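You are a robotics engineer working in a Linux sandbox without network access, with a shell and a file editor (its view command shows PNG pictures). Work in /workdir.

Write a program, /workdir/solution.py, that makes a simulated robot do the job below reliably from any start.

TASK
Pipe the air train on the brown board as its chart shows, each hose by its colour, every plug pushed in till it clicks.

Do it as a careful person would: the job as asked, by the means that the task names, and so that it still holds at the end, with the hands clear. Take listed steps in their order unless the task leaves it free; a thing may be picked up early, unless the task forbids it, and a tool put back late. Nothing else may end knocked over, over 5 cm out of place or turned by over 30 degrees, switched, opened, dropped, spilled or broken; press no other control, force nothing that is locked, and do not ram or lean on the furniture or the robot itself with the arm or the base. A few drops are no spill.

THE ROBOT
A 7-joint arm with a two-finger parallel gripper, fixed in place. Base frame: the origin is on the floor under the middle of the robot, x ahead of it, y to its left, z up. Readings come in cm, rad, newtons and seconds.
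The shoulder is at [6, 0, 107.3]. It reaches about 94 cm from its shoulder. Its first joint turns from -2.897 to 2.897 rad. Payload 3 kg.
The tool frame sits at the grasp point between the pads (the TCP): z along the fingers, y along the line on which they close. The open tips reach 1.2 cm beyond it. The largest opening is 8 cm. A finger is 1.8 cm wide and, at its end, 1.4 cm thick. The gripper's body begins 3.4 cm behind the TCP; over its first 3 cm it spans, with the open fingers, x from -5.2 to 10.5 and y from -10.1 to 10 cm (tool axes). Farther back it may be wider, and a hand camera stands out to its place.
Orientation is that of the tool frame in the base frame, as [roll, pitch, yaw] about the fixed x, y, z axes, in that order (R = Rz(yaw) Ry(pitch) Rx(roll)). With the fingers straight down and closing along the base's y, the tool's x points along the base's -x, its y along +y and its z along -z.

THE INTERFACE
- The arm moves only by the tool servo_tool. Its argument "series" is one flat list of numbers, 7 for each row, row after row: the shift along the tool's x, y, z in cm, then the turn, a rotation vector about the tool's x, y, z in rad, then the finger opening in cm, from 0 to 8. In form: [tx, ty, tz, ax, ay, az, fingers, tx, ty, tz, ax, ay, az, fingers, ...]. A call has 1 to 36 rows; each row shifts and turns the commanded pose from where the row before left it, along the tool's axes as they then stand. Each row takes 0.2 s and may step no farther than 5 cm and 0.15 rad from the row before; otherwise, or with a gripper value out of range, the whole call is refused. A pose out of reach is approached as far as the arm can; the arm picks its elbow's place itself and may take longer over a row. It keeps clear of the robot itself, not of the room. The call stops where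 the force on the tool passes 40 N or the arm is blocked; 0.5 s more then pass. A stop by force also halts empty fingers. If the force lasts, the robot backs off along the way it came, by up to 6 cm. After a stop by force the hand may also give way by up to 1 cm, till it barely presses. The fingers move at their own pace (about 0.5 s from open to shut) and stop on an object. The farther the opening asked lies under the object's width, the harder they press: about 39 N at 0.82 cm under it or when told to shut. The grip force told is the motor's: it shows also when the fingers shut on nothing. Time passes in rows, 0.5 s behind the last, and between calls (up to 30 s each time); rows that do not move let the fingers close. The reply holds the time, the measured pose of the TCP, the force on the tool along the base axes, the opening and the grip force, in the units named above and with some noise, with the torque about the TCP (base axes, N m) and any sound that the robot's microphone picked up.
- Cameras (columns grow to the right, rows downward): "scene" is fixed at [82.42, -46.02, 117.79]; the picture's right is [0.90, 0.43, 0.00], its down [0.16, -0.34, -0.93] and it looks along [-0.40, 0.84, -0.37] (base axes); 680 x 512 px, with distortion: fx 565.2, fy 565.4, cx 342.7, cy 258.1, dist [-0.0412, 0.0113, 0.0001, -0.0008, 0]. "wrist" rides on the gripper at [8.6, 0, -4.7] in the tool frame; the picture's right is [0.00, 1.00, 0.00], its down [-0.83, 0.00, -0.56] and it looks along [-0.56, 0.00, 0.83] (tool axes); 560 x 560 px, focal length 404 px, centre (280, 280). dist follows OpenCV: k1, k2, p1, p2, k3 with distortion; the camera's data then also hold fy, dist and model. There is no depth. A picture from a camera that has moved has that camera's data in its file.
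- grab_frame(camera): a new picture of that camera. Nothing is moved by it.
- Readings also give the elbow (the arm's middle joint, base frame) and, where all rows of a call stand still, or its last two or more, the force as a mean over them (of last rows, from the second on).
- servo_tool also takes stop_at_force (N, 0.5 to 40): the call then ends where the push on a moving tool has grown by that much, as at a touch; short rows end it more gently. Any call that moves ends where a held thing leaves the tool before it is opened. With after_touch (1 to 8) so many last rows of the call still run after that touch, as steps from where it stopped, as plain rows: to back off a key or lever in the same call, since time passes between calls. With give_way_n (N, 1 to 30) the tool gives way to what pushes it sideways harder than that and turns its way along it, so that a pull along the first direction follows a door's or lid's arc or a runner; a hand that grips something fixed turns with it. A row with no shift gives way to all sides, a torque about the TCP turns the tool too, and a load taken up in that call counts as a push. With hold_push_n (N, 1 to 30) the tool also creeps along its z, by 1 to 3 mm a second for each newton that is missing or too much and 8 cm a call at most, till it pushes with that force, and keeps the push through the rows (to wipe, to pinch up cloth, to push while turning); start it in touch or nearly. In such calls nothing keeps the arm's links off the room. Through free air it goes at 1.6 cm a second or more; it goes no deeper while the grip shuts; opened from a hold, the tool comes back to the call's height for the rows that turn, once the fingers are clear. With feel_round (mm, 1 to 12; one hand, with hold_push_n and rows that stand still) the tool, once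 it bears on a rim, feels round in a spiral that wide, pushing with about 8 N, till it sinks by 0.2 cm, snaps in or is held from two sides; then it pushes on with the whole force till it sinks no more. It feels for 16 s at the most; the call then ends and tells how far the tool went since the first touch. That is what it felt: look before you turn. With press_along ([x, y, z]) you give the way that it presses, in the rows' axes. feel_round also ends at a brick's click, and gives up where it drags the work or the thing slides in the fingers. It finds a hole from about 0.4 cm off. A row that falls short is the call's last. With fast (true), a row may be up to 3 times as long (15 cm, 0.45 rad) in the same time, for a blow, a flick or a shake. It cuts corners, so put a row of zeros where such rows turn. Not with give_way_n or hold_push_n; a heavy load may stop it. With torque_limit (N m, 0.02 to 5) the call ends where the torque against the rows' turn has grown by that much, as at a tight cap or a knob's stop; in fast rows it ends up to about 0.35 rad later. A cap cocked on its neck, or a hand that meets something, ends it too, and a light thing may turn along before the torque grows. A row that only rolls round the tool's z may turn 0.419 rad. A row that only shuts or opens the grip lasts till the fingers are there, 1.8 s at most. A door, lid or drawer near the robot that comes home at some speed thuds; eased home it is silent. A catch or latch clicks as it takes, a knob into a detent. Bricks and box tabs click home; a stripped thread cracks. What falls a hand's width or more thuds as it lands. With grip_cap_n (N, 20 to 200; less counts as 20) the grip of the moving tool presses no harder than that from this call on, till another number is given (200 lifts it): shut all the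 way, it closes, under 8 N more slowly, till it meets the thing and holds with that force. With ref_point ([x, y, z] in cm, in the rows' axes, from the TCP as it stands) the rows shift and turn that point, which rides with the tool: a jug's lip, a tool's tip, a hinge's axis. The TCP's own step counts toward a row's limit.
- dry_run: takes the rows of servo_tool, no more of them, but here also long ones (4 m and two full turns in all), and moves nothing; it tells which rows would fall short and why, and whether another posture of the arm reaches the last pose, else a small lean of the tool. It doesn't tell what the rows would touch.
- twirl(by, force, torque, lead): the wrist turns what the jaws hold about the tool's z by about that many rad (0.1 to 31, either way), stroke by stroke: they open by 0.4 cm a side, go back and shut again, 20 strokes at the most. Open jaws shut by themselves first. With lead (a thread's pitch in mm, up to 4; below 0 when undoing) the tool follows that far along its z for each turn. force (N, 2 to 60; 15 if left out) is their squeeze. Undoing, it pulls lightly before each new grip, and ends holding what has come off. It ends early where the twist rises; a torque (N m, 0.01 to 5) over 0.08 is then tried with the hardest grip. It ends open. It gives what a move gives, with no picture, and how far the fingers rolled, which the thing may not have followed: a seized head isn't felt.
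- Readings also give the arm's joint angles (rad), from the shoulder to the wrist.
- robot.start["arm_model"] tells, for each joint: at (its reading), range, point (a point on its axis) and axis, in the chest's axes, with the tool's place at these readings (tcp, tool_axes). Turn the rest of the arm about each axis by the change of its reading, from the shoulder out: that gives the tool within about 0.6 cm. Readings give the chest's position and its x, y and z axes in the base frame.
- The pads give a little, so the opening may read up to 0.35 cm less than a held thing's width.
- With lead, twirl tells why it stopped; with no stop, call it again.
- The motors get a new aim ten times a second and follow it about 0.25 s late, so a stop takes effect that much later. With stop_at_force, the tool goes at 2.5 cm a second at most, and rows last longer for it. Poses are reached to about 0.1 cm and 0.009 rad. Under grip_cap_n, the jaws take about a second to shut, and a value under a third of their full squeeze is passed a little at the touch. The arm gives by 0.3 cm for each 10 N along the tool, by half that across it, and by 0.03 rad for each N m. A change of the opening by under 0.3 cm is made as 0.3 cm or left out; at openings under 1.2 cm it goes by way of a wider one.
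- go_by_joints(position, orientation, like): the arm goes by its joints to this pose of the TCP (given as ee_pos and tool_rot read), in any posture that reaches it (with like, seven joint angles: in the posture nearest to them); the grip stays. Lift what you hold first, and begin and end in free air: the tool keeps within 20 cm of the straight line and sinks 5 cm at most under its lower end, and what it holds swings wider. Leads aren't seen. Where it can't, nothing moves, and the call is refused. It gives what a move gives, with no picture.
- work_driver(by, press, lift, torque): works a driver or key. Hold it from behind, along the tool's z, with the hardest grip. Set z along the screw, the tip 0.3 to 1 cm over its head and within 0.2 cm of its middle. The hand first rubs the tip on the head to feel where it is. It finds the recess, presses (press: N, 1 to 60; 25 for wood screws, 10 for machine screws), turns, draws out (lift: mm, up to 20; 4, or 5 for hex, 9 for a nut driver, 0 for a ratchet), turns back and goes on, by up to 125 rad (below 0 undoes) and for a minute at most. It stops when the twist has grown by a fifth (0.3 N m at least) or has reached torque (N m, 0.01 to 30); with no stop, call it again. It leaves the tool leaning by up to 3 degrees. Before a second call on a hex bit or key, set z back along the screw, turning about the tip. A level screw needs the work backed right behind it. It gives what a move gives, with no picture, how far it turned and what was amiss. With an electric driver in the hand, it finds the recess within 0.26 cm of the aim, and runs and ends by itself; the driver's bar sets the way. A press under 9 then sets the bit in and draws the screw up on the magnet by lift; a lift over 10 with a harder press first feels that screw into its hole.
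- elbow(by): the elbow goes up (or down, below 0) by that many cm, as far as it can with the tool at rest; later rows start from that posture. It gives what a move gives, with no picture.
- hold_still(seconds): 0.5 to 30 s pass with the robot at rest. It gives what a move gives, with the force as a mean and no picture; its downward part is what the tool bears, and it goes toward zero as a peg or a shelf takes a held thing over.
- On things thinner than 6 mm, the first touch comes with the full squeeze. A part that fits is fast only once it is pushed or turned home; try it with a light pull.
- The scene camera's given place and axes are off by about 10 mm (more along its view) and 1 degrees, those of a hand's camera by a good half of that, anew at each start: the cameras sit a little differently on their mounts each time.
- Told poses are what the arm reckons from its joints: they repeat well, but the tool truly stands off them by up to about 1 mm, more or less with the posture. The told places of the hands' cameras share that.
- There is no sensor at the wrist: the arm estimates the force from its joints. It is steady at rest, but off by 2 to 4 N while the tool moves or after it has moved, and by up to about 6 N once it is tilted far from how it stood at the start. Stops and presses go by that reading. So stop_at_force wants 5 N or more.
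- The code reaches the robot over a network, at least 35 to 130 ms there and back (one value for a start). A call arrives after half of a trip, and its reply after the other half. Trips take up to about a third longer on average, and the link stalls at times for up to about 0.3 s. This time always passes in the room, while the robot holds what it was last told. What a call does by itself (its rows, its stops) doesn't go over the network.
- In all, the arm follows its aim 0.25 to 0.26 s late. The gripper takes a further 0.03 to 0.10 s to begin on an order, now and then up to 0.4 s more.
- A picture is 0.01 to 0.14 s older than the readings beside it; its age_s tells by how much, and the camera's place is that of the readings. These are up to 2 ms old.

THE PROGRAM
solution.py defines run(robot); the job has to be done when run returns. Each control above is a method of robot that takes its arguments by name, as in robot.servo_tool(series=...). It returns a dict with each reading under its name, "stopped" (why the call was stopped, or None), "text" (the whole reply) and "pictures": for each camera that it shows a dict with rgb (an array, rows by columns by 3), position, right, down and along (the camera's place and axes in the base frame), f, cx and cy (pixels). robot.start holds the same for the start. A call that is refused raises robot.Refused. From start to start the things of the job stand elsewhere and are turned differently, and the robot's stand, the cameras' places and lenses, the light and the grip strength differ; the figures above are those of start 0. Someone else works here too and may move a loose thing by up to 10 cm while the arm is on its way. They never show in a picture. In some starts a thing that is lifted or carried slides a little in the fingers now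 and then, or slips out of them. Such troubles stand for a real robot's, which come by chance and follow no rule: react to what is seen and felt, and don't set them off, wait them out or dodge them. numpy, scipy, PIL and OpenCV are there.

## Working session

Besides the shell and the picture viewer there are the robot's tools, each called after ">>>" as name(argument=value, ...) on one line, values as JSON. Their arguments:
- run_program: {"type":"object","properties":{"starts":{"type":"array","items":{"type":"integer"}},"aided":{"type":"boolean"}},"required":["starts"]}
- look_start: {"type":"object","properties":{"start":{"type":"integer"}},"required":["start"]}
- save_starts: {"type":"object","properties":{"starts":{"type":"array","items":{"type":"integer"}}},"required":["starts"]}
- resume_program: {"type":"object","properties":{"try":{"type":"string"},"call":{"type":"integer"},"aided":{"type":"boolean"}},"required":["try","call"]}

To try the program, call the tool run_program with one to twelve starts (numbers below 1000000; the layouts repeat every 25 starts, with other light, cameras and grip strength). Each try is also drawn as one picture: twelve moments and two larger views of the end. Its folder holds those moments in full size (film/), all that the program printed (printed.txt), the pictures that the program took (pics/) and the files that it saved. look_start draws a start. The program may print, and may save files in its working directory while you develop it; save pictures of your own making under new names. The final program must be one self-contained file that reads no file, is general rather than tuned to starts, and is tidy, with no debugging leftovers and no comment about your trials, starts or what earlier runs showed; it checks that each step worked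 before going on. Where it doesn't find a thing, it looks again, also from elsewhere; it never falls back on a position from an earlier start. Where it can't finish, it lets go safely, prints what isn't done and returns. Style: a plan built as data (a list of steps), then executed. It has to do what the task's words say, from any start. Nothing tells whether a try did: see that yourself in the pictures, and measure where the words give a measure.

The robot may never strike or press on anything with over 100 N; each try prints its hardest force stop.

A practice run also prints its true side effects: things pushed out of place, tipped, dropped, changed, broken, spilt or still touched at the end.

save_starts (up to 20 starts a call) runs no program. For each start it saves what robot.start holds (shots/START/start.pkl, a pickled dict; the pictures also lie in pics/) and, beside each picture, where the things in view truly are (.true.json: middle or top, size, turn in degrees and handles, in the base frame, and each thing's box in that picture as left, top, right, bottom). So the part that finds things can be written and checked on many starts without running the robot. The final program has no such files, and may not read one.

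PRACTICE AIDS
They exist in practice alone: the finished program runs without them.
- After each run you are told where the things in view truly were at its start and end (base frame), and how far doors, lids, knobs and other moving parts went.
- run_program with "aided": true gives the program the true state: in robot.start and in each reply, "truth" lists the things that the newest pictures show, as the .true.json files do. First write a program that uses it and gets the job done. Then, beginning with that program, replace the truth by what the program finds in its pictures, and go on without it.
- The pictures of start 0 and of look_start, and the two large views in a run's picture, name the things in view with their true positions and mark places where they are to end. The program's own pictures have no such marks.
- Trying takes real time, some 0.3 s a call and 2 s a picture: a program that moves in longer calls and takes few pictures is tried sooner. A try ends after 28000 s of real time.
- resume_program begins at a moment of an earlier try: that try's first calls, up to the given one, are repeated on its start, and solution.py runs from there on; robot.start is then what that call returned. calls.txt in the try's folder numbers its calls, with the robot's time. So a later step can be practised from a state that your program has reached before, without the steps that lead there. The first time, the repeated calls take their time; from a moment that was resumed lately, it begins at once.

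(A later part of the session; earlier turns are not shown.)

```bash
cd /workdir && cat dev/src/g_grasp.py dev/src/h_job.py
```

```text
# ---------------------------------------------------------------- grasps

# A plug is gripped slantwise, so that the same grip serves on the table and over a socket.
GRIP_BACK, GRIP_DEPTH, SLANT = 3.35, 0.85, np.radians(45)
HELD = Plug(np.array([GRIP_BACK - GRIP_DEPTH, 0, GRIP_BACK + GRIP_DEPTH]) / np.sqrt(2), unit([1, 0, 1]))
SLOTS = [(left[1] + right[0]) / 2 for left, right in zip(HEADS, HEADS[1:])]


class Grasp(namedtuple("Grasp", "pose way opening")):
    """Where the hand shuts, along which way it comes, and how far it is open till then."""

    @property
    def approach(self):
        """From the side, the hand comes in on a slight downward slope."""
        return unit(self.way + 0.6 * self.pose.R[:, 2] * (self.way[2] > -0.5))

    @property
    def before(self):
        return Pose(self.pose.p - 6 * self.approach, self.pose.R)

    def room(self, solids):
        """How far the hand keeps from the solids while it comes in; the fingertips may skim the table."""
        p, R = self.pose.p - np.multiply.outer([0, 1.5, 3, 6], self.approach), self.pose.R
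        if lowest_tip(self.pose, self.opening) < 0.03:
            return -1.0
        fingers = clearance(finger_boxes(self.opening), 0.5, p[:3], R, solids[1:])
        return min(fingers + 0.1, clearance(PALM_BOXES, 1.2, p, R, solids))

    def clutter(self, balls, palm=0.1):
        """How deep, in all, the fingers would dig into these balls or pinch them; the palm counts less."""
        local = (balls[:, :3] - self.pose.p + np.multiply.outer([0, 1, 2, 4], self.approach)[:, None]) @ self.pose.R
        jaws = [(-0.9, 0.9, -self.opening / 2, self.opening / 2, -3.4, 1.2), *finger_boxes(self.opening)]
        return sum(weight * np.maximum(balls[:, 3] + 0.1 - gap(local, boxes).min(0), 0).sum()
                   for boxes, weight in [(jaws, 1.0), (PALM_BOXES, palm)])

    def hose_room(self, line):
        """How far the gripper's body keeps from the hose along that line."""
        fine = np.linspace(line[:-1], line[1:], 4)
        return gap((fine - self.pose.p) @ self.pose.R, PALM_BOXES).min() - HOSE_RADIUS

    def resembles(self, other, angle=0.2):
        shift = compose(inverse(self.pose), other.pose)
        return np.linalg.norm(shift.p) < 1.0 and Rot.from_matrix(shift.R).magnitude() < angle


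def grasp_at(point, axis, way, slant, depth, opening, camera=1):
    """The hand comes along way, leans by slant toward axis, and closes across both."""
    way = unit(way - axis * (way @ axis))
    R = frame(np.sin(slant) * axis + np.cos(slant) * way, camera * (np.cos(slant) * axis - np.sin(slant) * way))
    pose = Pose(point - depth * way, R)
    return Grasp(raised(pose, np.clip(0.06 - lowest_tip(pose, opening), 0, 0.3)), way, opening)


def plug_grasp(plug, way, slant=SLANT, opening=3.4):
    return grasp_at(plug.at(GRIP_BACK), plug.axis, way, slant, GRIP_DEPTH, opening)


def skewed(plug, way, degrees):
    """The plug as jaws that are turned about way will straighten it."""
    axis = turn(way * np.radians(degrees)) @ plug.axis
    return Plug(plug.at(GRIP_BACK) + GRIP_BACK * axis, axis)


def ways_onto(axis):
    """Directions from which a hand might come onto something with this axis, each with a cost."""
    usual = -UP if abs(axis[2]) < 0.75 else heading(0)
    usual = unit(usual - axis * (usual @ axis))
    return [(turn(axis * np.radians(roll)) @ usual, abs(roll) / 20)
            for roll in (0, 6, -6, 12, -12, 20, -20, 30, -30, 40, -40, 55, -55, 70, -70, 90, -90)]


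def upright(held, yaw, tip):
    """The tool pose that holds the plug tip down at that place, the hand facing along the heading."""
    R = frame(-UP, -heading(yaw)) @ frame(held.axis, np.array([1.0, 0, -1])).T
    return Pose(tip - R @ held.tip, R)


def carry_ways(grasp, plug, goal, high, caught):
    """Lists of key poses that take a grasped plug upright and to the goal: before the units, then high over them.

    If the hose is caught, the first ways rise far enough to draw it free.
    """
    hangs = plug.axis[2] < -0.7
    # A plug that hangs lower than the units' heads may be caught under one.
    out = -4 * grasp.way if not hangs else 2 * UP if plug.at(2.4)[2] > 9.5 else 0.7 * UP - 2 * grasp.way
    first = Pose(grasp.pose.p + out, grasp.pose.R)
    facing = grasp.way if hangs else -plug.axis
    R = upright(plug.moved(inverse(grasp.pose)), np.arctan2(-facing[0], facing[1]), UP).R
    s, d, z = first.p
    before_board, ways = np.clip(s, BOARD[0] - 12, BOARD[1] + 12), []
    for front, higher in [] if high else [(-8.5, 0), (-11.5, 0), (-14.5, 0), (-14.5, 6)][1 - hangs:]:
        height = max(goal.p[2], z) + higher
        place = np.array([s, np.clip(d, -14.5, front) if s == before_board or d < front else d, height])
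        ways.append([first, *[Pose(np.r_[place[:2], z], first.R)] * int(hangs), Pose(place, R),
                     *[Pose(np.array([before_board, front, height]), R)] * int(s != before_board),
                     Pose(np.array([goal.p[0], min(goal.p[1], front), height]), goal.R), goal])
    for front, higher in [(-9, 7), (-13, 9), (-16, 15)][not high:]:
        height = max(goal.p[2], z) + higher
        ways.append([first, *(Pose(np.array([s, x, height]), first.R) for x in (d, min(d, front))),
                     Pose(np.array([goal.p[0], front, height]), goal.R), goal])
    return [[*way[:3], raised(way[2], 20), raised(way[3], 20), *way[3:]] for way in ways if caught] + ways


def hanging_place(socket, yaw, hang):
    """Where the other plug's middle comes to hang, if the hand seats one with that heading."""
    return SOCKETS[socket] + UP + turn(0.85 * yaw * UP) @ hang


def hanging_cost(socket, other, yaw, hang):
    """How awkward it is to leave the hose's other end hanging there: best free and high before the units."""
    s, d, z = hanging_place(socket, yaw, hang)
    here, onward = SOCKETS[socket][0], np.sign(SOCKETS[other][0] - SOCKETS[socket][0])
    cost = 0.4 * max(0.0, (here - s) * onward) + 0.8 * np.clip(5.6 - z, -0.5, 2.5)
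    cost += 2.2 * max(0.0, 3.2 - np.hypot(*hang[:2])) ** 2
    if s < HEADS[-1][1] + 1:
        left, right = sorted([s, here + 0.8 * (s - here)])
        slot = any(left - 1 < x < right + 1 for x in SLOTS) or s < HEADS[0][0]
        return cost + max(0.0, d + 5.0) * (2.5 if slot else 1.2)
    return cost + 0.6 * max(0.0, d + 3.0)


def lies_flat(ends):
    """Whether the hose lies on the table, as far as it isn't held up by an end that is fast."""
    line = ends[0].line[:20]
    on_table = all(end.line[:, 2].min() > -1 for end in ends)
    return bool(on_table and line[:, 2].max() < 3.2 and gap(line, BOARD).min() > 0.1)


def sliding(pivot, angle, shift):
    """The level motion that turns by angle about pivot, then shifts."""
    spin = turn(UP * angle)
    return Pose(pivot + shift - spin @ pivot, spin)


# ---------------------------------------------------------------- what is known of the job, and looking

# What the chart shows. The black hose's other end is fixed to the pump.
CHART = {"red": ("FLOW OUT", "FOAM IN"), "yellow": ("FOAM OUT", "TRAP IN"), "green": ("TRAP OUT", "METER IN"),
         "blue": ("DRYER OUT", "FLOW IN"), "black": ("DRYER IN",)}

# Views as (turned left, sloping down) in degrees, the best first.
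FROM_ABOVE = [(0, 68), (-35, 58), (35, 58), (20, 80), (-20, 80), (60, 60), (-60, 60), (0, 50), (-25, 42), (25, 42)]
FROM_FRONT = [(0, 25), (-28, 25), (28, 25), (-14, 40), (14, 40), (0, 50), (-40, 40), (40, 40)]
STATIONS = [np.array([s, d, 0.0]) for s, d in [(-22, -9), (5, -11), (30, -11), (55, -4)]]


def seat(socket):
    return Plug(SOCKETS[socket] - PIN_END * UP, -UP)


def balls_of(ends):
    return np.vstack([np.zeros((0, 4))] + [end.balls for end in ends])


class Watcher:
    """Finds the board and the hoses, and keeps track of which plugs are in."""

    def __init__(self, robot):
        self.arm = Arm(robot)
        self.seated = set()
        self.ends = {colour: [] for colour in CHART}
        self.hanging = dict.fromkeys(CHART)
        self.under = set()

    def free_sockets(self, colour):
        return [socket for socket in CHART[colour] if socket not in self.seated]

    def other_balls(self, colour):
        return balls_of(end for other, ends in self.ends.items() if other != colour for end in ends)

    def anchor(self, colour):
        """Where one end of the hose is fast, or None."""
        fast = [SOCKETS[socket] for socket in CHART[colour] if socket in self.seated]
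        return PUMP_OUTLET if colour == "black" else fast[0] if fast else None

    def obstacles(self, but=()):
        """The workplace with the plugs that stand in it."""
        standing = [(s - r, s + r, -r, r, z, z + height) for s, _, z in map(SOCKETS.get, self.seated - set(but))
                    for r, height in [(0.8, 2.4), (0.45, 3.4), (0.2, 4.4)]]
        return np.vstack([SOLIDS, *standing])

    def look_from(self, pose):
        """A view from that pose, or None where the hand has no room or the arm can't get there."""
        arm = self.arm
        if gap(placed(hand_points(8.0), *pose), np.vstack([arm.solids, *arm.arch_boxes()])).min() > 1.5:
            with suppress(NoWay):
                arm.travel(pose)
                return arm.view()
        return None

    def look_round(self, target, angles, distance, count=3):
        self.arm.grip(8.0)
        views = []
        for yaw, slope in np.radians(angles):
            direction = np.cos(slope) * heading(yaw) - np.sin(slope) * UP
            poses = (look_pose(target, direction, distance * scale, -heading(yaw)) for scale in (1, 1.25, 0.85))
            views += islice(filter(None, map(self.look_from, poses)), 1)
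            if len(views) == count:
                break
        return views

    def find_board(self):
        """Finds the row of sockets round the place that the scene camera faces, and from it the board's frame."""
        arm = self.arm
        arm.work_in(SAME)
        scene, shoulder = told_pose(arm.robot.start["pictures"]["scene"]), arm.kinematics.shoulder
        aim = scene.p + scene.R[:, 2] * (TABLE + 6 - scene.p[2]) / scene.R[2, 2]
        bearing = np.arctan2(*(aim - shoulder)[1::-1])
        for reach, swing in product((57, 66, 48), (0, -0.25, 0.25, -0.5, 0.5)):
            out = heading(bearing + swing - np.pi / 2)
            view = self.look_from(look_pose(np.r_[shoulder[:2], TABLE + 10] + reach * out, 0.35 * out - UP, 38, -out))
            if board := view and guess_board(view, shoulder):
                return arm.work_in(board)
        raise Trouble("the board's sockets are not to be seen")

    def measure_board(self):
        """Refines the board's frame, and finds how the hand camera sits on its mount."""
        arm, views = self.arm, []
        arm.mount = SAME
        for s, yaw, slope, distance in [(18, 0, 75, 36), (6, -50, 62, 26), (12, 60, 75, 31), (30, 50, 62, 26),
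                                        (24, -60, 75, 31), (28, 0, 42, 24), (18, 0, 50, 32), (7, 0, 42, 24)]:
            views += self.look_round(np.array([s, 0, 10.0]), [(yaw, slope)], distance)
        arm.mount, correction = calibrate(views)
        arm.work_in(compose(arm.origin, correction))

    def sight(self, colour, views, box, plugless=False):
        """Notes the hose's loose ends if the views show a plug in the box; with plugless, else any stretch of it."""
        ends = find_ends(views, colour, box, self.obstacles(), len(self.free_sockets(colour)))
        if plugless and not ends and len(line := find_line(views, colour, box)) > 12:
            anchor = self.anchor(colour)
            backward = anchor is not None and np.linalg.norm(line[[0, -1], :2] - anchor[:2], axis=1).argmax()
            ends = [End(None, line[::-1] if backward else line)]
        self.ends[colour] = ends or self.ends[colour]
        return ends

    def find_hoses(self):
        """Notes where each hose lies, and which lies under which."""
        self.arm.arches["black"] = PUMP_OUTLET + [[-1, 0, 3], [-3, 0, 4]]
        views = [view for station in STATIONS for view in self.look_round(station, FROM_ABOVE, 38, 2)]
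        found = [colour for colour in CHART if self.sight(colour, views, (*TABLE_TOP[:3], 22, 0.3, 2.4), True)]
        hidden = {(a, b): hidden_by(views, b, self.ends[a]) for a, b in permutations(found, 2) if b != "black"}
        self.under = {(a, b) for a, b in hidden if hidden[a, b] > hidden.get((b, a), 9) + 0.3}

    def order(self):
        """The colours as listed, but a hose that lies on another before that one."""
        left, order = list(CHART), []
        while left:
            order.append(min(left, key=lambda colour: any((colour, other) in self.under for other in left)))
            left.remove(order[-1])
        return order

    def locate(self, colour):
        """Looks for the hose's loose ends, first where they were, then everywhere. Returns the views."""
        anchor = self.anchor(colour)
        if self.hanging[colour] is not None:
            expected, _, z = self.hanging[colour]
            opposite, z = anchor[0] + np.copysign(HANG_ASIDE, anchor[0] - expected), max(z, 3) + 2
            for s, z, distance, reach in [(expected, z, 27, 9), (opposite, z, 27, 9), (anchor[0], 14, 38, 22)]:
                views = self.look_round(np.array([s, -3.5, z]), FROM_FRONT, distance)
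                self.confirm(colour, views)
                if self.sight(colour, views, (s - reach, s + reach, -13, 3, 0.3, z + 12)):
                    return views
        targets = [self.middle(colour)] if self.ends[colour] else [] if anchor is None else [anchor]
        targets += sorted(STATIONS, key=lambda station: np.linalg.norm(station - (targets + STATIONS)[0]))
        for target in targets:
            for _ in range(3):
                views = self.look_round(target, FROM_ABOVE, 33)
                box = (target[0] - 24, target[0] + 24, TABLE_TOP[2] - 2, target[1] + 22, 0.3, 16)
                ends = self.sight(colour, views, box, True)
                if not ends or np.linalg.norm(self.middle(colour) - target) < (9 if ends[0].plug else 3):
                    break
                target = self.middle(colour)
            if ends:
                for other in CHART:
                    near = np.linalg.norm(balls_of(self.ends[other])[:, :3] - target, axis=1) < 16
                    if other != colour and near.any():
                        self.sight(other, views, (*box[:5], 2.7))
                return views
        raise Trouble(f"the {colour} hose is not to be seen")

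    def middle(self, colour):
        """The middle of the loose part of a hose, as last seen."""
        points = balls_of(End(plug, line[:16] if plug else line) for plug, line in self.ends[colour])[:, :3]
        return np.clip((points.min(0) + points.max(0)) / 2, (TABLE_TOP[0], TABLE_TOP[2], 0), (TABLE_TOP[1], 15, 10))

    def stands(self, colour, socket, views):
        """Whether the views show a plug of that colour home in the socket; None if they don't show the place."""
        views = [view for view in views if view.sight(seat(socket).at(np.array([1.8, 4.5])))[2].all()]
        if len(views) < 2:
            return None
        risen = fit_plug(views, colour, seat(socket)).tip[2] - seat(socket).tip[2]
        return misfit(views, colour, seat(socket).at(np.linspace(2.0, 3.8, 4))).mean() < 0.3 and risen < 0.45

    def confirm(self, colour, views):
        """Checks that the hose's plugs which have clicked still stand in their sockets."""
        for socket in self.seated & set(CHART[colour]):
            if self.stands(colour, socket, views) not in (None, True):
                self.note_out(colour, socket)
                raise Trouble(f"the {colour} plug doesn't stand in {socket}")

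    def note_in(self, colour, socket, hanging):
        """Notes a seated plug, and where the hose's other one hangs if that is still loose."""
        other = self.anchor(colour) if hanging is None else hanging
        self.seated.add(socket)
        self.ends[colour], self.hanging[colour] = [], hanging
        self.arm.arches[colour] = arch(SOCKETS[socket] + 3.4 * UP, other + 3 * UP)

    def note_out(self, colour, socket):
        self.seated.discard(socket)
        self.ends[colour], self.hanging[colour] = [End(None, SOCKETS[socket][None])], None
        if self.anchor(colour) is None:
            self.arm.arches.pop(colour, None)
```

```bash
cd /workdir && cat dev/src/i_choose.py
```

```text
# ---------------------------------------------------------------- choosing how to take and where to put

# A plug to take: how the jaws are skewed on it, the grasp, how its other end will hang (None if that is fast),
# the socket that it stands in, if any, and whether its other end is caught somewhere;
# then the postures to come in, its new socket and the hand's heading there.
Pick = namedtuple("Pick", "plug skew grasp hang out_of caught postures socket yaw", defaults=[None] * 5)
# A place to take a hose by: which end is wanted, how far along the hose from that end's plug, and its curvature there.
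Handle = namedtuple("Handle", "point axis radius wanted arc curve")
# A hose to move: its handle, the grasp, the postures to come in, and the key poses to its new place.
Move = namedtuple("Move", "handle grasp postures way")
SLIDE_HEIGHT = 4.0
# Where a held plug's tip waits, from its socket.
WAITING = np.array([0.0, -8.5, 2.5])


def best_first(options, *tests):
    """Yields (cost, thing) in the order of the costs. Each test gives a further cost and a new thing, or None."""
    queue = sorted((cost, rank, 0, thing) for rank, (cost, thing) in enumerate(options))
    while queue:
        cost, rank, passed, thing = heapq.heappop(queue)
        if passed == len(tests):
            yield cost, thing
        elif result := tests[passed](thing):
            heapq.heappush(queue, (cost + result[0], rank, passed + 1, result[1]))


class Planner(Watcher):
    """Chooses grasps and ways. It remembers grasps that missed, handles that were tried, and awkward hangs."""

    def __init__(self, robot):
        super().__init__(robot)
        self.missed = []
        self.tried, self.awkward = ({colour: [] for colour in CHART} for _ in range(2))

    def placements(self, colour, held, hang):
        """Sockets and headings for the held plug that hand and arm reach with ease, with costs, the best first."""
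        free, options = self.free_sockets(colour) if hang is None else CHART[colour], []
        obstacles = self.obstacles(free)
        hoses = np.vstack([np.zeros((0, 3)), *(line for other, line in self.arm.arches.items() if other != colour)])
        for socket, yaw in product(free, np.radians(np.arange(-80, 81, 10))):
            pose = upright(held, yaw, seat(socket).tip)
            brushed = gap((hoses - pose.p) @ pose.R, [*PALM_BOXES, WRIST_BOX]) < HOSE_RADIUS
            cost = abs(yaw) + 0.06 * brushed.sum()
            if hang is not None:
                cost += hanging_cost(socket, free[1 - free.index(socket)], yaw, hang)
                s, d, _ = hanging_place(socket, yaw, hang)
                cost += 2 * sum(abs(s - x[0]) < 2.5 and d > x[1] - 1.2 for x in self.awkward[colour])
            options.append((cost, (socket, yaw)))

        def room(place):
            pose = upright(held, place[1], seat(place[0]).tip)
            least = clearance((*finger_boxes(2.0), *PALM_BOXES), 0.6, *pose, obstacles)
            return 60 * max(0.0, 0.3 - least), place

        def ease(place):
            poses = [upright(held, place[1], tip) for tip in (seat(place[0]).tip, SOCKETS[place[0]] + WAITING)]
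            least = min(max(map(self.arm.kinematics.margin, self.arm.postures(pose)), default=0) for pose in poses)
            return least and (10 * max(0.0, 0.4 - least), place)

        return best_first(options, room, ease)

    def completed(self, colour, pick):
        """The pick with a socket to which the arm can carry the plug, and the cost of that; or None."""
        plug = skewed(pick.plug, pick.grasp.way, pick.skew)
        held = plug.moved(inverse(pick.grasp.pose))
        for cost, (socket, yaw) in islice(self.placements(colour, held, pick.hang), 3):
            goal = upright(held, yaw, SOCKETS[socket] + WAITING)
            ways = carry_ways(pick.grasp, plug, goal, pick.out_of, pick.caught)
            if postures := self.arm.entries_for(pick.grasp, ways, colour, [held.tip]):
                return cost, pick._replace(postures=postures, socket=socket, yaw=yaw)
        return None

    def onward_costs(self, colour):
        """For each loose end, how much worse it is to seat it first than the other one."""
        ends = self.ends[colour]
        if self.anchor(colour) is not None or not ends[0].plug:
            return np.zeros(len(ends))
        hangs = [end.hang for end in ends] + [np.array([-ends[0].side * HANG_ASIDE, 0, -HANG_LOWER])]
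        costs = np.array([next(self.placements(colour, HELD, hang), [99])[0] for hang in hangs[:2]])
        return (costs - costs.min())[:len(ends)]

    def choose_pick(self, colour):
        """The best slanted grasp on a loose plug, or None."""
        obstacles, balls, options, blocked = self.obstacles(), balls_of(sum(self.ends.values(), [])), [], []
        for end, onward in zip(self.ends[colour], self.onward_costs(colour)):
            if not end.plug or onward > 4.6 + 2.5 * len(self.tried[colour]):
                continue
            around = end.without_stretch(balls, end.plug.at(2.4))
            hang = end.hang if self.anchor(colour) is None else None
            for (way, cost), skew, slant, opening in product(
                    ways_onto(end.plug.axis), (0, 8, -8, 16, -16, 24, -24), (45, 49, 40, 54, 35, 59), (3.4, 2.4)):
                cost += onward + abs(skew) / 8 + abs(slant - 45) / 6 + 0.6 * (opening < 3)
                if opening > 2.1 + 0.035 * abs(skew):
                    options.append((cost, (end, around, hang, way, skew, np.radians(slant), opening)))

        def fits(option):
            end, around, hang, way, skew, slant, opening = option
            grasp = plug_grasp(skewed(end.plug, way, skew), way, slant, opening)
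            # A plug that hangs swings away as soon as the gripper's body touches its hose.
            pushes = max(0.0, 0.35 * (end.plug.axis[2] < -0.5) - grasp.hose_room(end.line[:12]))
            missed = sum(map(grasp.resembles, self.missed))
            if pushes > 0.45 or missed > 1 or not self.arm.kinematics.may_reach(grasp.pose):
                return None
            if (clutter := grasp.clutter(around)) > 0.2 or (room := grasp.room(obstacles)) < 0.2:
                return None
            cost = 6 * clutter + 8 * pushes + 2 * missed + (3 + 6 * bool(self.missed)) * max(0.0, 0.7 - room)
            return cost, Pick(end.plug, skew, grasp, hang)

        for _, pick in best_first(options, fits):
            if len(blocked) < 6 and not any(pick.grasp.resembles(grasp, 0.35) for grasp in blocked):
                if self.arm.entries(pick.grasp.before, pick.grasp.pose):
                    if result := self.completed(colour, pick):
                        return result[1]
                    blocked.append(pick.grasp)
        return None

    def standing_grasps(self, socket):
        """Grasps on the plug that stands in the socket, each with a cost and the hand's heading; the best first."""
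        options = []
        for yaw in np.radians(np.arange(-50, 51, 10)):
            grasp = plug_grasp(seat(socket), heading(yaw), SLANT, 2.1)
            if (room := grasp.room(self.obstacles([socket]))) > 0.1:
                options.append((abs(yaw) + 10 * max(0.0, 0.4 - room), (grasp, yaw)))
        return best_first(options)

    def choose_reseat(self, colour):
        """A grasp on the hose's one seated plug, to seat it anew so that the other one hangs within reach; or None."""
        other, = self.free_sockets(colour)
        socket, = self.seated & set(CHART[colour])
        toward = np.sign(SOCKETS[other] - SOCKETS[socket])[0]
        usual = SOCKETS[socket] + [toward * HANG_ASIDE, 0, -HANG_LOWER]
        place, caught = usual if self.hanging[colour] is None else self.hanging[colour], True
        self.awkward[colour].append(place)
        for seen in (end.plug.at(2.4) for end in self.ends[colour] if end.plug and end.plug.axis[2] < -0.5):
            # A plug that is caught on or behind the units doesn't show how it would hang if it were free.
            if seen[2] < SOCKETS[socket][2] - 1 and (seen[1] < 0.5 or seen[0] > BOARD[1]):
                place, caught = seen, False
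                self.awkward[colour].append(seen)
        balls, options = balls_of(end for end in self.ends[colour] if end.plug), []
        balls = balls[np.linalg.norm(balls[:, :2] - SOCKETS[socket][:2], axis=1) > 1.2]
        for cost, (grasp, yaw) in self.standing_grasps(socket):
            hang = turn(-yaw * UP) @ (place - SOCKETS[socket] - UP)
            cost += 6 * grasp.clutter(balls, palm=0.02) + 2 * sum(map(grasp.resembles, self.missed))
            # A hose that arches toward the hand would come to lie on it.
            cost += 1.5 * max(0.0, 3.5 - abs(hang[0])) + next(self.placements(colour, HELD, hang), [99])[0]
            options.append((cost, Pick(seat(socket), 0, grasp, hang, socket, caught)))
        results = (self.completed(colour, pick) for _, pick in best_first(options))
        return next((result[1] for result in results if result), None)

    def suits(self, plug):
        """Whether a plug that lay about so could be grasped slantwise and turned upright, with some leeway."""
        level = Plug(np.r_[plug.tip[:2], 0.72], unit(plug.axis * [1, 1, 0]))
        grasps = [plug_grasp(skewed(level, UP, skew), -UP) for skew in (0, -20, 20)]
        return (level.axis[1] < 0.5 and all(self.arm.kinematics.may_reach(grasp.before, 3.5) for grasp in grasps)
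                and clearance(PALM_BOXES, 1.2, *grasps[0].pose, SOLIDS[1:]) > 1.2 and grasps[0].room(SOLIDS) > 0.5
                and all(self.arm.postures(grasp.pose) for grasp in grasps))

    def resting_places(self, colour, aside):
        """Where before the board a plug could be laid, with the hose's other one to that side; the best first."""
        others, places = self.other_balls(colour)[:, :3], []
        for s, sign in product(range(-5, 50, 5), (1, -1)):
            plug, partner = (Plug(np.array([s, -12 + sign * np.sign(aside) * half, 1.1]), np.array([sign, 0, 0.0]))
                             for half in (-3, 3))
            cost = (np.abs(others - plug.at(10))[:, :2] < [15, 9]).all(1).sum() + abs(s - 25)
            if colour != "black" or (s < 10 and sign > 0):
                places.append((cost + 50 * (not self.suits(plug)) + 25 * (not self.suits(partner)), plug))
        return [plug for _, plug in best_first(places)]

    def handles(self, colour):
        """Places to take the hose by, with costs: best a plug, but the middle if it has to be lifted off things."""
        ends, loose, out = self.ends[colour], self.anchor(colour) is None, []
        tangled = loose and not lies_flat(ends)
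        for wanted, onward in zip(ends, self.onward_costs(colour)):
            for end, (back, cost) in product(ends, [(2.7, 0), (1.5, 1.5), (0.7, 3)]):
                if end.plug:
                    arc = back - SLEEVE_END if end is wanted else HOSE_LENGTH + SLEEVE_END - back
                    out.append((onward + cost + 3 * tangled + 5 * (arc > 0),
                                Handle(end.plug.at(back), end.plug.axis, 0.72, wanted, arc, 0.0)))
            line = wanted.line
            first = 0 if wanted.plug or not loose else max(0, HOSE_LENGTH - len(line)) // 2
            for k in range(2, min(len(line) - 2, HOSE_LENGTH if loose else 13)):
                point, arc, to_middle = line[k], first + k, HOSE_LENGTH / 2 - first - k
                axis, curve = unit(line[k - 1] - line[k + 1]), np.linalg.norm(line[k - 2] + line[k + 2] - 2 * point) / 4
                if 0 < point[2] < 1.0:
                    point, axis = np.r_[point[:2], HOSE_RADIUS], unit(axis * [1, 1, 0])
                cost = min(4.5 + arc / 4, 3 + abs(to_middle) / 2) if tangled else 1.5 + arc / 4 + 10 * curve
                handle = Handle(point, axis * np.sign(to_middle), HOSE_RADIUS, wanted, arc, curve)
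                out.append((onward + min(cost, 7), handle))
        return [(cost, handle) for cost, handle in out if handle.point[2] > 0 and inland(handle.point) > 0.5]

    def handle_grasps(self, colour):
        """Handles with grasps by which the hose can be moved, each with a cost: the best two for each stretch."""
        obstacles, balls, options, taken = self.obstacles(), balls_of(sum(self.ends.values(), [])), [], []
        for (cost, handle), skew, slant, camera in product(
                self.handles(colour), (0, 20, -20, 35, -35), np.radians([0, 25, -25, 48, -48]), (1, -1)):
            cost += 2 * sum(np.linalg.norm(handle.point - x) < 2.5 for x in self.tried[colour])
            options.append((cost + abs(slant) * 2 + (skew / 16) ** 2, (handle, skew, slant, camera)))

        def is_new(handle):
            return sum(other.wanted is handle.wanted and abs(other.arc - handle.arc) < 4 for other in taken) < 2

        def fits(option):
            handle, skew, slant, camera = option
            way, opening = ways_onto(handle.axis)[0][0], 2 * handle.radius + 1.3 + 0.03 * abs(skew)
            depth = 1.2 * np.cos(slant) + 0.9 * abs(np.sin(slant)) - min(0.8, handle.point[2] - 0.06)
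            axis = turn(way * np.radians(skew)) @ handle.axis
            grasp = grasp_at(handle.point, axis, way, slant, depth, opening, camera)
            if not is_new(handle) or not self.arm.kinematics.may_reach(grasp.before) or grasp.room(obstacles) < 0.4:
                return None
            end = min(self.ends[colour], key=lambda end: np.linalg.norm(end.balls[:, :3] - handle.point, axis=1).min())
            clutter = grasp.clutter(end.without_stretch(balls, handle.point))
            return 25 * clutter + 4 * sum(map(grasp.resembles, self.missed)), (handle, grasp)

        for cost, (handle, grasp) in best_first(options, fits):
            if is_new(handle) and self.arm.entries(grasp.before, grasp.pose):
                taken.append(handle)
                yield cost, (handle, grasp)

    def swings(self, colour, points, heavy, pivot, outward):
        """Turns about pivot and shifts that leave the points clear, and the heavy ones inland; with costs, in order.

        What lies at the pivot can be drawn outward, but hardly be pushed, or slip sideways.
        """
        rest = cKDTree(np.vstack([self.other_balls(colour)[:, :2], [999, 999]]))
        anchor, options = self.anchor(colour), []
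        for angle in np.radians(np.arange(-96, 97, 6)):
            spin = turn(UP * angle)
            shifts = lattice((-1, 24, -1, 1, 0, 0), 1.0) @ frame(UP, spin @ outward).T
            moved = (pivot + shifts[:, None] + (points - pivot) @ spin.T) * [1, 1, 0]
            fine = (gap(moved, [BOARD, CHART_STAND]).min(1) > 1.0) & (inland(moved) > np.where(heavy, 3.0, -4)).all(1)
            if anchor is not None:
                fine &= np.linalg.norm(moved[:, 0] - anchor, axis=1) < HOSE_LENGTH - 5
            crowding = np.maximum(0, 3.5 - rest.query(moved[..., :2], distance_upper_bound=4)[0]) * (1 + 3 * heavy)
            costs = np.linalg.norm(moved - points * [1, 1, 0], axis=2).mean(1) + 8 * crowding.mean(1)
            costs += (np.maximum(0, np.where(heavy, 6, 1) - inland(moved)) * np.where(heavy, 1.6, 0.6)).max(1)
            options += [(cost, (angle, shift)) for cost, shift in zip(costs[fine], shifts[fine]) if cost < 32]
        return best_first(options)

    def slides(self, colour, handle, grasp):
        """For a hose that lies flat: key poses that slide it to where it suits, with costs.

        Held near a plug or near its bend, the hose swings round the other of the two, and draws that after it.
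        It isn't held in the bend itself: the jaws would straighten that, and spread the plugs.
        """
        ends, wanted, loose = self.ends[colour], handle.wanted, self.anchor(colour) is None
        plug = wanted.plug or Plug(wanted.line[0], unit(wanted.line[0] - wanted.line[2]))
        plugs = [end.plug.at(back) for end in ends if end.plug for back in (1.0, 3.0)]
        points = np.vstack([*plugs, wanted.line[:HOSE_LENGTH if loose else 8:3]])
        near_bend = loose and abs(handle.arc - HOSE_LENGTH / 2) < 10
        pivot = plug.at(2.4) if near_bend else wanted.line[:HOSE_LENGTH // 2 + 1][-1]
        beside = [plug.at(2.4) - end.plug.at(2.4) for end in ends if end.plug and end is not wanted]
        heavy = np.arange(len(points)) < len(plugs)
        swings = self.swings(colour, points, heavy, pivot, handle.point - pivot) if handle.curve < 0.15 else []
        for cost, (angle, shift) in swings:
            motions = [sliding(pivot, angle * share, shift * share) for share in np.linspace(0, 1, 5)]
            step = plug.moved(motions[-1]).at(2.4) - plug.at(2.4)
            parted = all(np.linalg.norm(x) > 3.6 or (step @ unit(x) > 4.5 and handle.arc < 9) for x in beside)
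            clear = min(gap(placed(points * [1, 1, 0], *motion), BOARD).min() for motion in motions[2:]) > -0.1
            if np.linalg.norm(step) + 12 * abs(angle) > 4 and parted and clear and self.suits(plug.moved(motions[-1])):
                poses = [compose(motion, grasp.pose) for motion in motions]
                yield max(0.0, cost - 10) / 4, [raised(pose, SLIDE_HEIGHT) for pose in poses] + poses[-1:]

    def lifts(self, colour, handle, grasp):
        """Key poses that lift the hose clear of everything, bring it before the board and lay it along that."""
        to_middle, height = HOSE_LENGTH / 2 - handle.arc, 14 if colour == "black" else 30
        aside = handle.wanted.side * np.sign(to_middle)
        hold = compose(inverse(Pose(handle.point, frame(grasp.way, handle.axis))), grasp.pose)
        first, back = raised(grasp.pose, SLIDE_HEIGHT), SLEEVE_END + HOSE_LENGTH / 2 - abs(to_middle)
        # What hangs over the table's edge is drawn away from it, or it would catch there.
        overhangs = any(end.line[:, 2].min() < -4 for end in self.ends[colour])
        start = Pose(np.array([first.p[0], TABLE_TOP[2] - 6, first.p[2] + 4]), first.R) if overhangs else first
        for place, side in product(self.resting_places(colour, aside), (1, -1)):
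            if abs(to_middle) < 5:
                goal = compose(Pose(np.array([place.at(19)[0], -10.5, 1.1]), frame(-UP, side * heading(0))), hold)
                over = Pose(goal.p + 14 * place.axis + (height - 5) * UP, goal.R)
            else:
                goal = compose(Pose(place.at(back), frame(-UP, place.axis)), hold)
                over = raised(goal, height)
            drawn = 8 * (side < 0) * unit((self.arm.kinematics.shoulder - start.p) * [1, 1, 0])
            s, d, _ = start.p + drawn
            yield 0.0, [first, start, Pose(np.array([s, d, over.p[2] + 3]), first.R),
                        Pose(np.array([s, min(d, over.p[1]), over.p[2] + 2]), over.R), over, raised(goal, 3), goal]

    def choose_move(self, colour):
        """How to take the hose to a better place.

        Sliding is preferred till it has been tried enough: a hose that is lifted may take along one that crosses it.
        """
        line = self.ends[colour][0].line
        crossed = (np.linalg.norm(self.other_balls(colour)[:, None, :2] - line[:, :2], axis=2) < 0.8).any()
        kinds = {self.lifts: (5 if len(self.tried[colour]) < 3 else -5) + 4 * crossed}
        if lies_flat(self.ends[colour]):
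            kinds[self.slides] = 0
        options = [(cost + kinds[ways], (ways, *hold)) for cost, hold in islice(self.handle_grasps(colour), 20)
                   for ways in kinds]

        def carried(option):
            ways, handle, grasp = option
            reached = ((cost, way) for cost, way in islice(ways(colour, handle, grasp), 16) if all(
                Grasp(pose, -UP, grasp.opening).room(SOLIDS) > 0.3 and self.arm.postures(pose) for pose in way[::-1]))
            for cost, way in islice(reached, 3):
                if postures := self.arm.entries_for(grasp, [way[:-1]], colour):
                    return cost, Move(handle, grasp, postures, way)
            return None

        for _, move in best_first(options, carried):
            return move
        raise Trouble(f"the hand can't bring the {colour} hose to a better place")
```

```bash
cd /workdir && cat dev/src/j_work.py dev/src/f_arm.py
```

```text
# ---------------------------------------------------------------- handling

# Tilts of a plug that sticks in its socket, in degrees: about the jaws' line and across it.
ROCKING = [(3, 0), (-3, 0), (0, 2.5), (0, -2.5)]
REST = np.zeros(6)


class Job(Planner):
    """Takes the plugs and seats them. Its way_back holds the poses by which the held hose can be put down."""

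    def __init__(self, robot):
        super().__init__(robot)
        self.holding, self.way_back, self.checked = None, (), set()

    def reach_for(self, grasp, postures):
        """Brings the open hand before a grasp, in the first of the postures that the arm can get into."""
        self.arm.grip(grasp.opening)
        for posture in postures:
            with suppress(NoWay):
                return self.arm.travel(grasp.before, postures=[posture])
        self.missed.append(grasp)
        raise NoWay("the arm can't get to the hose")

    def close_on(self, colour, grasp, least, most):
        """Moves in and shuts the fingers on something of about that width."""
        arm = self.arm
        self.missed.append(grasp)
        self.checked.clear()
        arm.line([Pose(grasp.pose.p - 1.5 * grasp.approach, grasp.pose.R)], stop_at_force=12)
        arm.line([grasp.pose], step=0.3, stop_at_force=12)
        if np.linalg.norm(arm.pose.p - grasp.pose.p) > 0.45:
            raise Trouble("the open hand stopped short of its grasp")
        arm.grip(0.0)
        if not least < arm.width < most:
            raise Trouble(f"the fingers closed to {arm.width:.2f} cm")
        self.holding, self.missed = colour, []

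    def let_go(self, opening, way):
        """Opens the fingers and draws the hand back."""
        self.arm.grip(opening)
        self.holding, self.way_back = None, ()
        clear = Pose(self.arm.pose.p - 6 * way, self.arm.pose.R)
        if not self.arm.line([clear], step=1.0):
            self.arm.line([raised(clear, 2)], step=0.5)

    def move_hose(self, colour):
        """Brings a hose whose plugs can't be grasped slantwise to a better place."""
        arm, (handle, grasp, postures, way) = self.arm, self.choose_move(colour)
        self.tried[colour].append(handle.point)
        self.reach_for(grasp, postures)
        if misfit([arm.view()], colour, handle.point - np.outer([0, 1.5], handle.axis)).min() > 0.6:
            raise Trouble(f"the {colour} hose is no longer where it was")
        self.close_on(colour, grasp, 0.25, 2 * handle.radius + 0.4)
        self.way_back = (way[0], grasp.pose)
        arm.line(way[:1], step=1.0)
        arm.travel(way[-2], [way[1:-2]], hose=colour)
        arm.line([raised(way[-1], 0.1)], step=0.2, stop_at_force=10)
        self.ends[colour] = [end.moved(compose(way[-1], inverse(grasp.pose))) for end in self.ends[colour]]
        self.let_go(grasp.opening, unit(way[-1].R[:, 2] - UP * (way[-1].p[2] < 3)))

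    def prepare(self, colour):
        """Finds a plug of the hose to take, and moves the hose if need be. Returns the pick and the views."""
        for _ in range(4):
            views = self.locate(colour)
            if pick := self.choose_pick(colour):
                return pick, views
            if not self.seated & set(CHART[colour]):
                self.move_hose(colour)
            elif pick := self.choose_reseat(colour):
                return pick, views
        raise Trouble(f"no plug of the {colour} hose can be grasped")

    def in_hand(self, colour, expected, wary=True):
        """Looks at the held plug, and gives it in the tool's axes. If wary, a blur or a slight turn isn't believed."""
        view = self.arm.view()
        plug, sharp = fit_held(view, expected.moved(view.tool))
        held = plug.moved(inverse(view.tool))
        if likeness([view], colour, *plug) < 0.55 or not 2.85 < held.tip @ held.axis < 4.5:
            raise Trouble(f"the {colour} plug doesn't sit right in the fingers")
        if wary and sharp < 28:
            return expected
        turned = held.axis - expected.axis
        return Plug(held.tip, unit(expected.axis + turned * (ramp(np.linalg.norm(turned), 0.06, 0.04) if wary else 1)))

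    def take(self, colour, pick, views):
        """Takes the plug and holds it upright before its socket. Returns how it is held."""
        arm, grasp, plug = self.arm, pick.grasp, skewed(pick.plug, pick.grasp.way, pick.skew)
        self.reach_for(grasp, pick.postures)
        if not pick.out_of:
            if not (seen := last_look(views, arm.view(), colour, pick.plug)):
                raise Trouble(f"the {colour} plug is no longer where it was")
            plug, slant = skewed(seen, grasp.way, pick.skew), np.arcsin(plug.axis @ grasp.pose.R[:, 2])
            grasp = plug_grasp(plug, grasp.way, slant, grasp.opening)
        self.close_on(colour, grasp, 1.2, 1.7)
        tip, axis = plug.moved(inverse(arm.pose))
        held = Plug(tip * [1, 0, 1], unit(axis * [1, 0, 1]))
        goal = upright(held, pick.yaw, SOCKETS[pick.socket] + WAITING)
        ways = carry_ways(grasp, plug, goal, pick.out_of, pick.caught)
        if pick.out_of:
            self.note_out(colour, pick.out_of)
            down = plug_grasp(self.resting_places(colour, pick.hang[0])[0], -UP).pose
            self.way_back = (ways[0][-2], raised(down, 14), raised(down, 3), down)
        else:
            self.in_hand(colour, held)
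            self.way_back = (*ways[0][-3::-1], raised(grasp.pose, 0.3))
        arm.line(ways[0][:1], step=0.5 if pick.out_of else 1.0)
        arm.travel(goal, [way[1:-1] for way in ways], load=[held.tip], hose=colour)
        return self.in_hand(colour, held)

    def press(self, rows, force, **options):
        """Presses the held plug down through the rows; true once it has clicked."""
        arm = self.arm
        arm.servo(rows, hold_push_n=force, press_along=(-UP @ arm.pose.R).tolist(), **options)
        if arm.width < 1.1:
            raise Trouble(f"the {self.holding} plug left the fingers")
        return "snap" in arm.sounds

    def try_socket(self, held, socket, yaw, wide):
        """Sets the pin on the hole, feels for that within wide (mm) if need be, and pushes. True if it clicks."""
        arm, face = self.arm, SOCKETS[socket]

        def entered():
            return held.moved(arm.pose).tip[2] < face[2] - 0.3

        for _ in range(2):
            arm.line([upright(held, yaw, face + 0.3 * UP)], step=0.5)
        arm.sounds = ""
        arm.line([upright(held, yaw, face - 0.7 * UP)], step=0.12, stop_at_force=8)
        clicked = not entered() and self.press([REST] * 4, 13)
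        if not clicked and not entered():
            clicked = self.press([REST] * 4, 12, feel_round=wide)
            arm.line([upright(held, yaw, held.moved(arm.pose).tip)])
        if clicked or not entered():
            return clicked
        clicked, tilt = self.press([REST] * 6, 24), np.zeros(3)
        for pitch, roll in ROCKING:
            rock = np.radians(pitch * np.array([0, 1, 0]) + roll * np.cross(held.axis, [0, 1, 0])) - tilt
            count, tilt = int(np.ceil(np.linalg.norm(rock) / 0.012)), tilt + rock
            rows = [np.r_[0, 0, 0, rock / count]] * count + [REST] * 2
            clicked = clicked or self.press(rows, 27, ref_point=held.at(0.6).tolist())
        return clicked

    def push_home(self, colour, held, socket, yaw):
        """Brings the pin over the hole and pushes till the plug clicks; where it doesn't, lifts it and looks again."""
        arm, face = self.arm, SOCKETS[socket]
        if not arm.line([upright(held, yaw, face + shift) for shift in ([0, -4, 1.5], [0, 0, 1.2])], step=1.0):
            raise Trouble(f"the way to {socket} was blocked ({arm.reading['stopped']})")
        for attempt, wide in enumerate((4, 4, 7, 9)):
            held = self.in_hand(colour, held, wary=not attempt)
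            if self.try_socket(held, socket, yaw, wide):
                return
            arm.line([upright(held, yaw, held.moved(arm.pose).tip), upright(held, yaw, face + 1.4 * UP)], step=0.4)
        raise Trouble(f"the {colour} plug doesn't click in {socket}")

    def plug_in(self, colour):
        """Takes one plug of the hose and seats it."""
        pick, views = self.prepare(colour)
        socket, yaw = pick.socket, pick.yaw
        self.push_home(colour, self.take(colour, pick, views), socket, yaw)
        self.note_in(colour, socket, None if pick.hang is None else hanging_place(socket, yaw, pick.hang))
        self.let_go(2.1, heading(yaw) - 0.4 * UP)
        print(f"{colour} plug clicked into {socket}")

    def pipe(self, colour):
        for _ in range(5):
            if self.free_sockets(colour):
                self.plug_in(colour)
        if self.free_sockets(colour):
            raise Trouble("its second plug stays out of the hand's reach")

    def press_again(self, colour, socket):
        """Pushes a seated plug home once more: a tug on its hose can unlatch it by too little to see."""
        if socket not in self.seated:
            return
        for _, (grasp, yaw) in self.standing_grasps(socket):
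            if postures := self.arm.entries(grasp.before, grasp.pose):
                self.arm.grip(grasp.opening)
                self.arm.travel(grasp.before, postures=postures)
                self.close_on(colour, grasp, 1.2, 1.7)
                self.arm.sounds = ""
                if self.press([REST] * 6, 24):
                    print(f"{colour} plug clicked again in {socket}")
                return self.let_go(2.1, heading(yaw) - 0.4 * UP)

    def inspect(self, colour):
        """Seats any plug of the hose that is out, and looks at both unless nothing was handled since the last look."""
        self.pipe(colour)
        if colour not in self.checked:
            middle = np.mean([SOCKETS[socket] for socket in CHART[colour]], axis=0)
            self.confirm(colour, self.look_round(middle + 2 * UP, FROM_FRONT, 30))
            self.checked.add(colour)

    def put_back(self):
        """Puts down what the hand holds, if anything, and clears the hand."""
        arm = self.arm
        if self.way_back and arm.width > 0.25:
            with suppress(Trouble):
                if 9 < arm.pose.p[2] < 19 and gap(arm.pose.p * [1, 1, 0], BOARD) < 0.1:
                    arm.line([Pose(arm.pose.p + shift, arm.pose.R) for shift in ([0, 0, 2.5], [0, -9, 3])], step=0.7)
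                arm.travel(self.way_back[-2], [self.way_back[:-2]], hose=self.holding)
            arrived = np.linalg.norm(arm.pose.p - self.way_back[-2].p) < 2
            down = self.way_back[-1] if arrived else Pose(np.r_[arm.pose.p[:2], 3], arm.pose.R)
            arm.line([down], step=0.2, stop_at_force=10)
        if arm.opening < 8:
            self.let_go(min(8.0, max(arm.opening, arm.width + 1.2)), arm.pose.R[:, 2])

    def park(self):
        self.arm.grip(8.0)
        self.arm.travel(Pose(np.array([18, -22, 34.0]), frame(-UP, -heading(0))))


# ---------------------------------------------------------------- the plan

Step = namedtuple("Step", "name action arguments tries")


def execute(job, plan):
    """Runs the steps in order, each till it works or its tries are used up. Returns those that never worked."""
    failed = []
    for step in plan:
        for _ in range(step.tries):
            try:
                step.action(job, *step.arguments)
                break
            except Exception as trouble:
                print(f"{step.name}: {trouble}")
                job.put_back()
        else:
            failed.append(step)
    return failed


def run(robot):
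    job = Job(robot)
    survey = [Step("find the board", Job.find_board, (), 2),
              Step("measure the board", Job.measure_board, (), 2),
              Step("find the hoses", Job.find_hoses, (), 2)]
    if not any(execute(job, [step]) for step in survey):
        order = job.order()
        execute(job, [*(Step(f"pipe the {colour} hose", Job.pipe, (colour,), 7) for colour in order),
                      *(Step(f"press on the plug in {socket}", Job.press_again, (colour, socket), 2)
                        for socket in SOCKETS for colour in CHART if socket in CHART[colour]),
                      *(Step(f"check the {colour} hose", Job.inspect, (colour,), 3) for colour in order * 2),
                      Step("draw the hand clear", Job.park, (), 2)])
    missing = [f"{colour} in {socket}" for colour in CHART for socket in job.free_sockets(colour)]
    print("not done: " + ", ".join(missing) if missing else "all nine plugs are in")


# ---------------------------------------------------------------- moving

SAME = Pose(np.zeros(3), np.eye(3))
# The forearm as balls: how far back from the wrist, how far out along the wrist's axis, and the radius.
FOREARM = np.array([(0, 0, 5.5), (0, 7.5, 5.7), (9, 9, 3.7), (16, 7, 3.7), (22, 0, 6.5), (30, 0, 6.5)])

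# A joint path, how far the arm keeps from everything along it, and its cost.
Route = namedtuple("Route", "Q room cost")


def rest_of(keys, here):
    """Of the key poses between the first and the last, those that still lie ahead."""
    apart = [np.linalg.norm(np.linspace(a.p, b.p, 9) - here.p, axis=1).min() for a, b in zip(keys, keys[1:])]
    return keys[1 + np.argmin(apart):-1]


class Arm:
    """The robot, with all poses in one working frame: first its base's, then the board's."""

    def __init__(self, robot):
        self.robot, self.reading = robot, robot.start
        self.mount, self.camera_offsets = SAME, []
        self.opening = 8.0
        self.arches, self.sounds = {}, ""
        self.work_in(SAME)

    def work_in(self, origin):
        self.origin, self.kinematics = origin, Kinematics(self.robot.start, origin)
        self.solids = np.array([(-150, 150, -150, 150, 0, TABLE + 12)]) if origin is SAME else SOLIDS

    @property
    def pose(self):
        told = Pose(np.array(self.reading["ee_pos"]), Rot.from_euler("xyz", self.reading["tool_rot"]).as_matrix())
        return compose(inverse(self.origin), told)

    @property
    def joints(self):
        return np.array(self.reading["joint angles"])

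    @property
    def width(self):
        return self.reading["opening"]

    def order(self, control, **arguments):
        """Calls one of the robot's controls, and keeps its readings and what was heard."""
        self.reading = getattr(self.robot, control)(**arguments)
        self.sounds += "".join(line for line in self.reading["text"].splitlines() if line.startswith("heard"))

    def servo(self, rows, **options):
        """Runs rows of shifts and turns; true if nothing stopped them."""
        for first in range(0, len(rows), 36):
            series = [float(x) for row in rows[first:first + 36] for x in (*row, self.opening)]
            self.order("servo_tool", series=series, **options)
            if self.reading["stopped"]:
                return False
        return True

    def line(self, poses, step=2.0, **options):
        """Moves the tool straight from pose to pose; true if nothing stopped it."""
        rows, at = [], self.pose
        for goal in poses:
            for pose in between(at, goal, step, 0.1):
                shift = compose(inverse(at), pose)
                rows.append([*shift.p, *Rot.from_matrix(shift.R).as_rotvec()])
                at = pose
        return self.servo(rows, **options)

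    def grip(self, opening):
        if opening != self.opening:
            self.opening = opening
            self.servo([np.zeros(6)])

    def view(self):
        self.order("hold_still", seconds=0.6)
        picture = self.robot.grab_frame(camera="wrist")["pictures"]["wrist"]
        told = compose(inverse(self.origin), told_pose(picture))
        self.camera_offsets.append(compose(inverse(told), self.pose))
        offset = Pose(np.median([x.p for x in self.camera_offsets], 0),
                      Rot.from_matrix([x.R for x in self.camera_offsets]).mean().as_matrix())
        return View(picture, compose(told, self.mount), compose(told, offset), self.width)

    def arch_boxes(self, but=None, height=99):
        """Boxes round the hoses that stand up from the board, up to that height."""
        return [np.c_[np.r_[line.min(0)[:2] - 1.5, 0], np.minimum(line.max(0) + 1.5, [99, 99, height])].ravel()
                for colour, line in self.arches.items() if colour != but]

    def link_room(self, Q, boxes):
        """For each posture, how far wrist and elbow keep from the workplace, and the forearm from these boxes too."""
        p, R, P, A = self.kinematics.forward(Q)
        wrist = p[:, None] - np.array([[13.5], [22]]) * R[:, None, :, 2]
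        forearm = P[:, 5:6] - FOREARM[:, :1] * A[:, 4:5] + FOREARM[:, 1:2] * A[:, 5:6]
        return np.c_[gap(wrist, self.solids) - 5.5, gap(P[:, 3], self.solids) - 8.5,
                     gap(forearm, np.vstack([self.solids, *boxes])) - FOREARM[:, 2]].min(1)

    def path_room(self, Q, hand, boxes):
        """For each posture, how far arm and hand keep from the workplace and these boxes; None if not far enough.

        Near its ends, a path may be as tight as they are.
        """
        p, R, _, _ = self.kinematics.forward(Q)
        room = np.minimum(gap(placed(hand, p, R), np.vstack([self.solids, *boxes])).min(1), self.link_room(Q, boxes))
        along = np.r_[0, np.cumsum(np.linalg.norm(np.diff(p, axis=0), axis=1))]
        needed = np.minimum(room[0] + 0.1 * along, room[-1] + 0.1 * (along[-1] - along)) - 0.3
        return room if (room >= np.minimum(needed, 1.2)).all() else None

    def is_free(self, q):
        """Whether a posture keeps clear of the joints' stops, the workplace and the plugs that stand in it."""
        return self.kinematics.margin(q) > 0.12 and self.link_room(q, self.arch_boxes(height=16)) > 0.5

    def postures(self, pose):
        return list(filter(self.is_free, self.kinematics.postures(pose))) if self.kinematics.may_reach(pose) else []

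    def entries(self, before, pose):
        """Free postures at the first pose from which the tool can go straight on to the second."""
        found = [self.kinematics.nudged(q, before) for q in self.postures(pose)]
        return [q for q in found if self.is_free(q) and np.linalg.norm(self.kinematics.forward(q)[0] - before.p) < 0.1]

    def paths(self, first, keys, lasts, steady):
        """Joint paths through the key poses, the cheapest first: each with its cost and how far the tool turns off."""
        poses = [pose for a, b in zip(keys, keys[1:]) for pose in between(a, b, 4.0, 0.2)]
        found = []
        for last in lasts:
            count = max(1, int(np.abs(last - first).max() / 0.25 / len(poses)))
            fine = [x for a, b in zip([keys[0]] + poses, poses) for x in between(a, b, 4.0 / count, 0.2 / count)]
            Q, cost = self.kinematics.follow(fine, first, last, steady)
            off = Rot.from_matrix(self.kinematics.forward(Q)[1] @ np.array([x.R.T for x in fine]))
            found.append((np.vstack([first, Q]), cost, off.magnitude().max()))
        return sorted(found, key=lambda path: path[1])

    def route(self, first, ways, lasts, load=(), hose=None):
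        """The first way of key poses on which the arm is clear of all but the hose that it holds, or None.

        A held hose is kept steady if it can be, and never twisted if its other end is fast.
        Where no way is clear, the arm may brush the standing hoses.
        """
        hand, brushing = np.vstack([hand_points(1.5 if hose else self.opening), *load]), None
        for rank, (steady, keys) in enumerate(product([True, False] if hose else [False], ways)):
            for Q, cost, off in self.paths(first, keys, lasts, steady):
                if cost > 400 or np.abs(np.diff(Q, axis=0)).max() > 1.2 or (hose in self.arches and off > 1.2):
                    continue
                if (room := self.path_room(Q, hand, self.arch_boxes(hose))) is not None:
                    return Route(Q, room, cost + 15 * rank)
                if not brushing and (room := self.path_room(Q, hand, self.arch_boxes(hose, 15))) is not None:
                    brushing = Route(Q, room, cost + 200)
        return brushing

    def entries_for(self, grasp, ways, hose, load=()):
        """Postures before a grasp from which the hose can be carried on by one of the ways, the best first."""
        lasts = self.postures(ways[0][-1])[:4]
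        routes = [(q, self.route(self.kinematics.nudged(q, ways[0][0]), ways, lasts, load, hose))
                  for q in self.entries(grasp.before, grasp.pose)[:6 * bool(lasts)]]
        return [q for q, _ in sorted((x for x in routes if x[1]), key=lambda x: x[1].cost)]

    def detours(self, goal):
        """Ways to the goal: straight, then ever farther round by the front and over the top."""
        yield []
        if self.solids is SOLIDS:
            for front, height in [(-13, 14), (-17, 22), (99, 24), (-22, 34), (99, 44)]:
                yield [Pose(np.array([p[0], min(p[1], front), max(p[2], height)]), R) for p, R in (self.pose, goal)]

    def travel(self, goal, ways=None, postures=None, load=(), hose=None):
        """Goes to the goal by the joints, through the poses of one of the ways."""
        lasts = (postures or self.postures(goal))[:8]
        for _ in range(7):
            keyed = [[self.pose, *way, goal] for way in ways or self.detours(goal)]
            if not (route := self.route(self.joints, keyed, lasts, load, hose)):
                break
            if self._follow(route.Q, goal, np.clip(route.room - 0.8, 0.4, 2.0 if hose else 4.0)):
                return
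            ways = ways and [rest_of(keys, self.pose) for keys in keyed]
        raise NoWay("the arm finds no clear way to its next pose")

    def _follow(self, Q, goal, leeway):
        """Runs a joint path in a few straight pieces that stray no more than leeway; false if the arm left it."""
        p, R, _, _ = self.kinematics.forward(Q)
        poses = [*map(Pose, p[:-1], R[:-1]), goal]
        corners = np.array([[0, -10, -4], [0, 10, -4], [10, 0, -5], [0, 0, 2.0]])
        planned, i = placed(corners, p, R), 0
        while i < len(Q) - 1:
            j = i + 1
            while j + 1 < len(Q) and np.abs(Q[j + 1] - Q[i]).max() < 1.3:
                straight = placed(corners, *self.kinematics.forward(np.linspace(Q[i], Q[j + 1], j + 2 - i))[:2])
                if (np.linalg.norm(straight - planned[i:j + 2], axis=2).max(1) > leeway[i:j + 2]).any():
                    break
                j += 1
            # With the upper arm upright, the robot may settle in quite another posture.
            while i + 1 < j < len(Q) - 1 and abs(Q[j, 1]) < 0.06:
                j -= 1
            while j > i and not self._go(poses[j], Q[j]):
                j = (i + j) // 2
            if j == i:
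                j += 1
                self.line([poses[j]], step=1.5, stop_at_force=15)
            if self.reading["stopped"]:
                raise Trouble(f"a move ended early ({self.reading['stopped']})")
            if np.abs(self.joints - Q[j]).max() > 0.6 or np.linalg.norm(self.pose.p - poses[j].p) > 1:
                return False
            i = j
        return True

    def _go(self, pose, posture):
        """One move by the joints; false if the robot refuses it."""
        p, R = compose(self.origin, pose)
        with suppress(self.robot.Refused):
            self.order("go_by_joints", position=p.tolist(), orientation=Rot.from_matrix(R).as_euler("xyz").tolist(),
                       like=posture.tolist())
            return True
        return False
```

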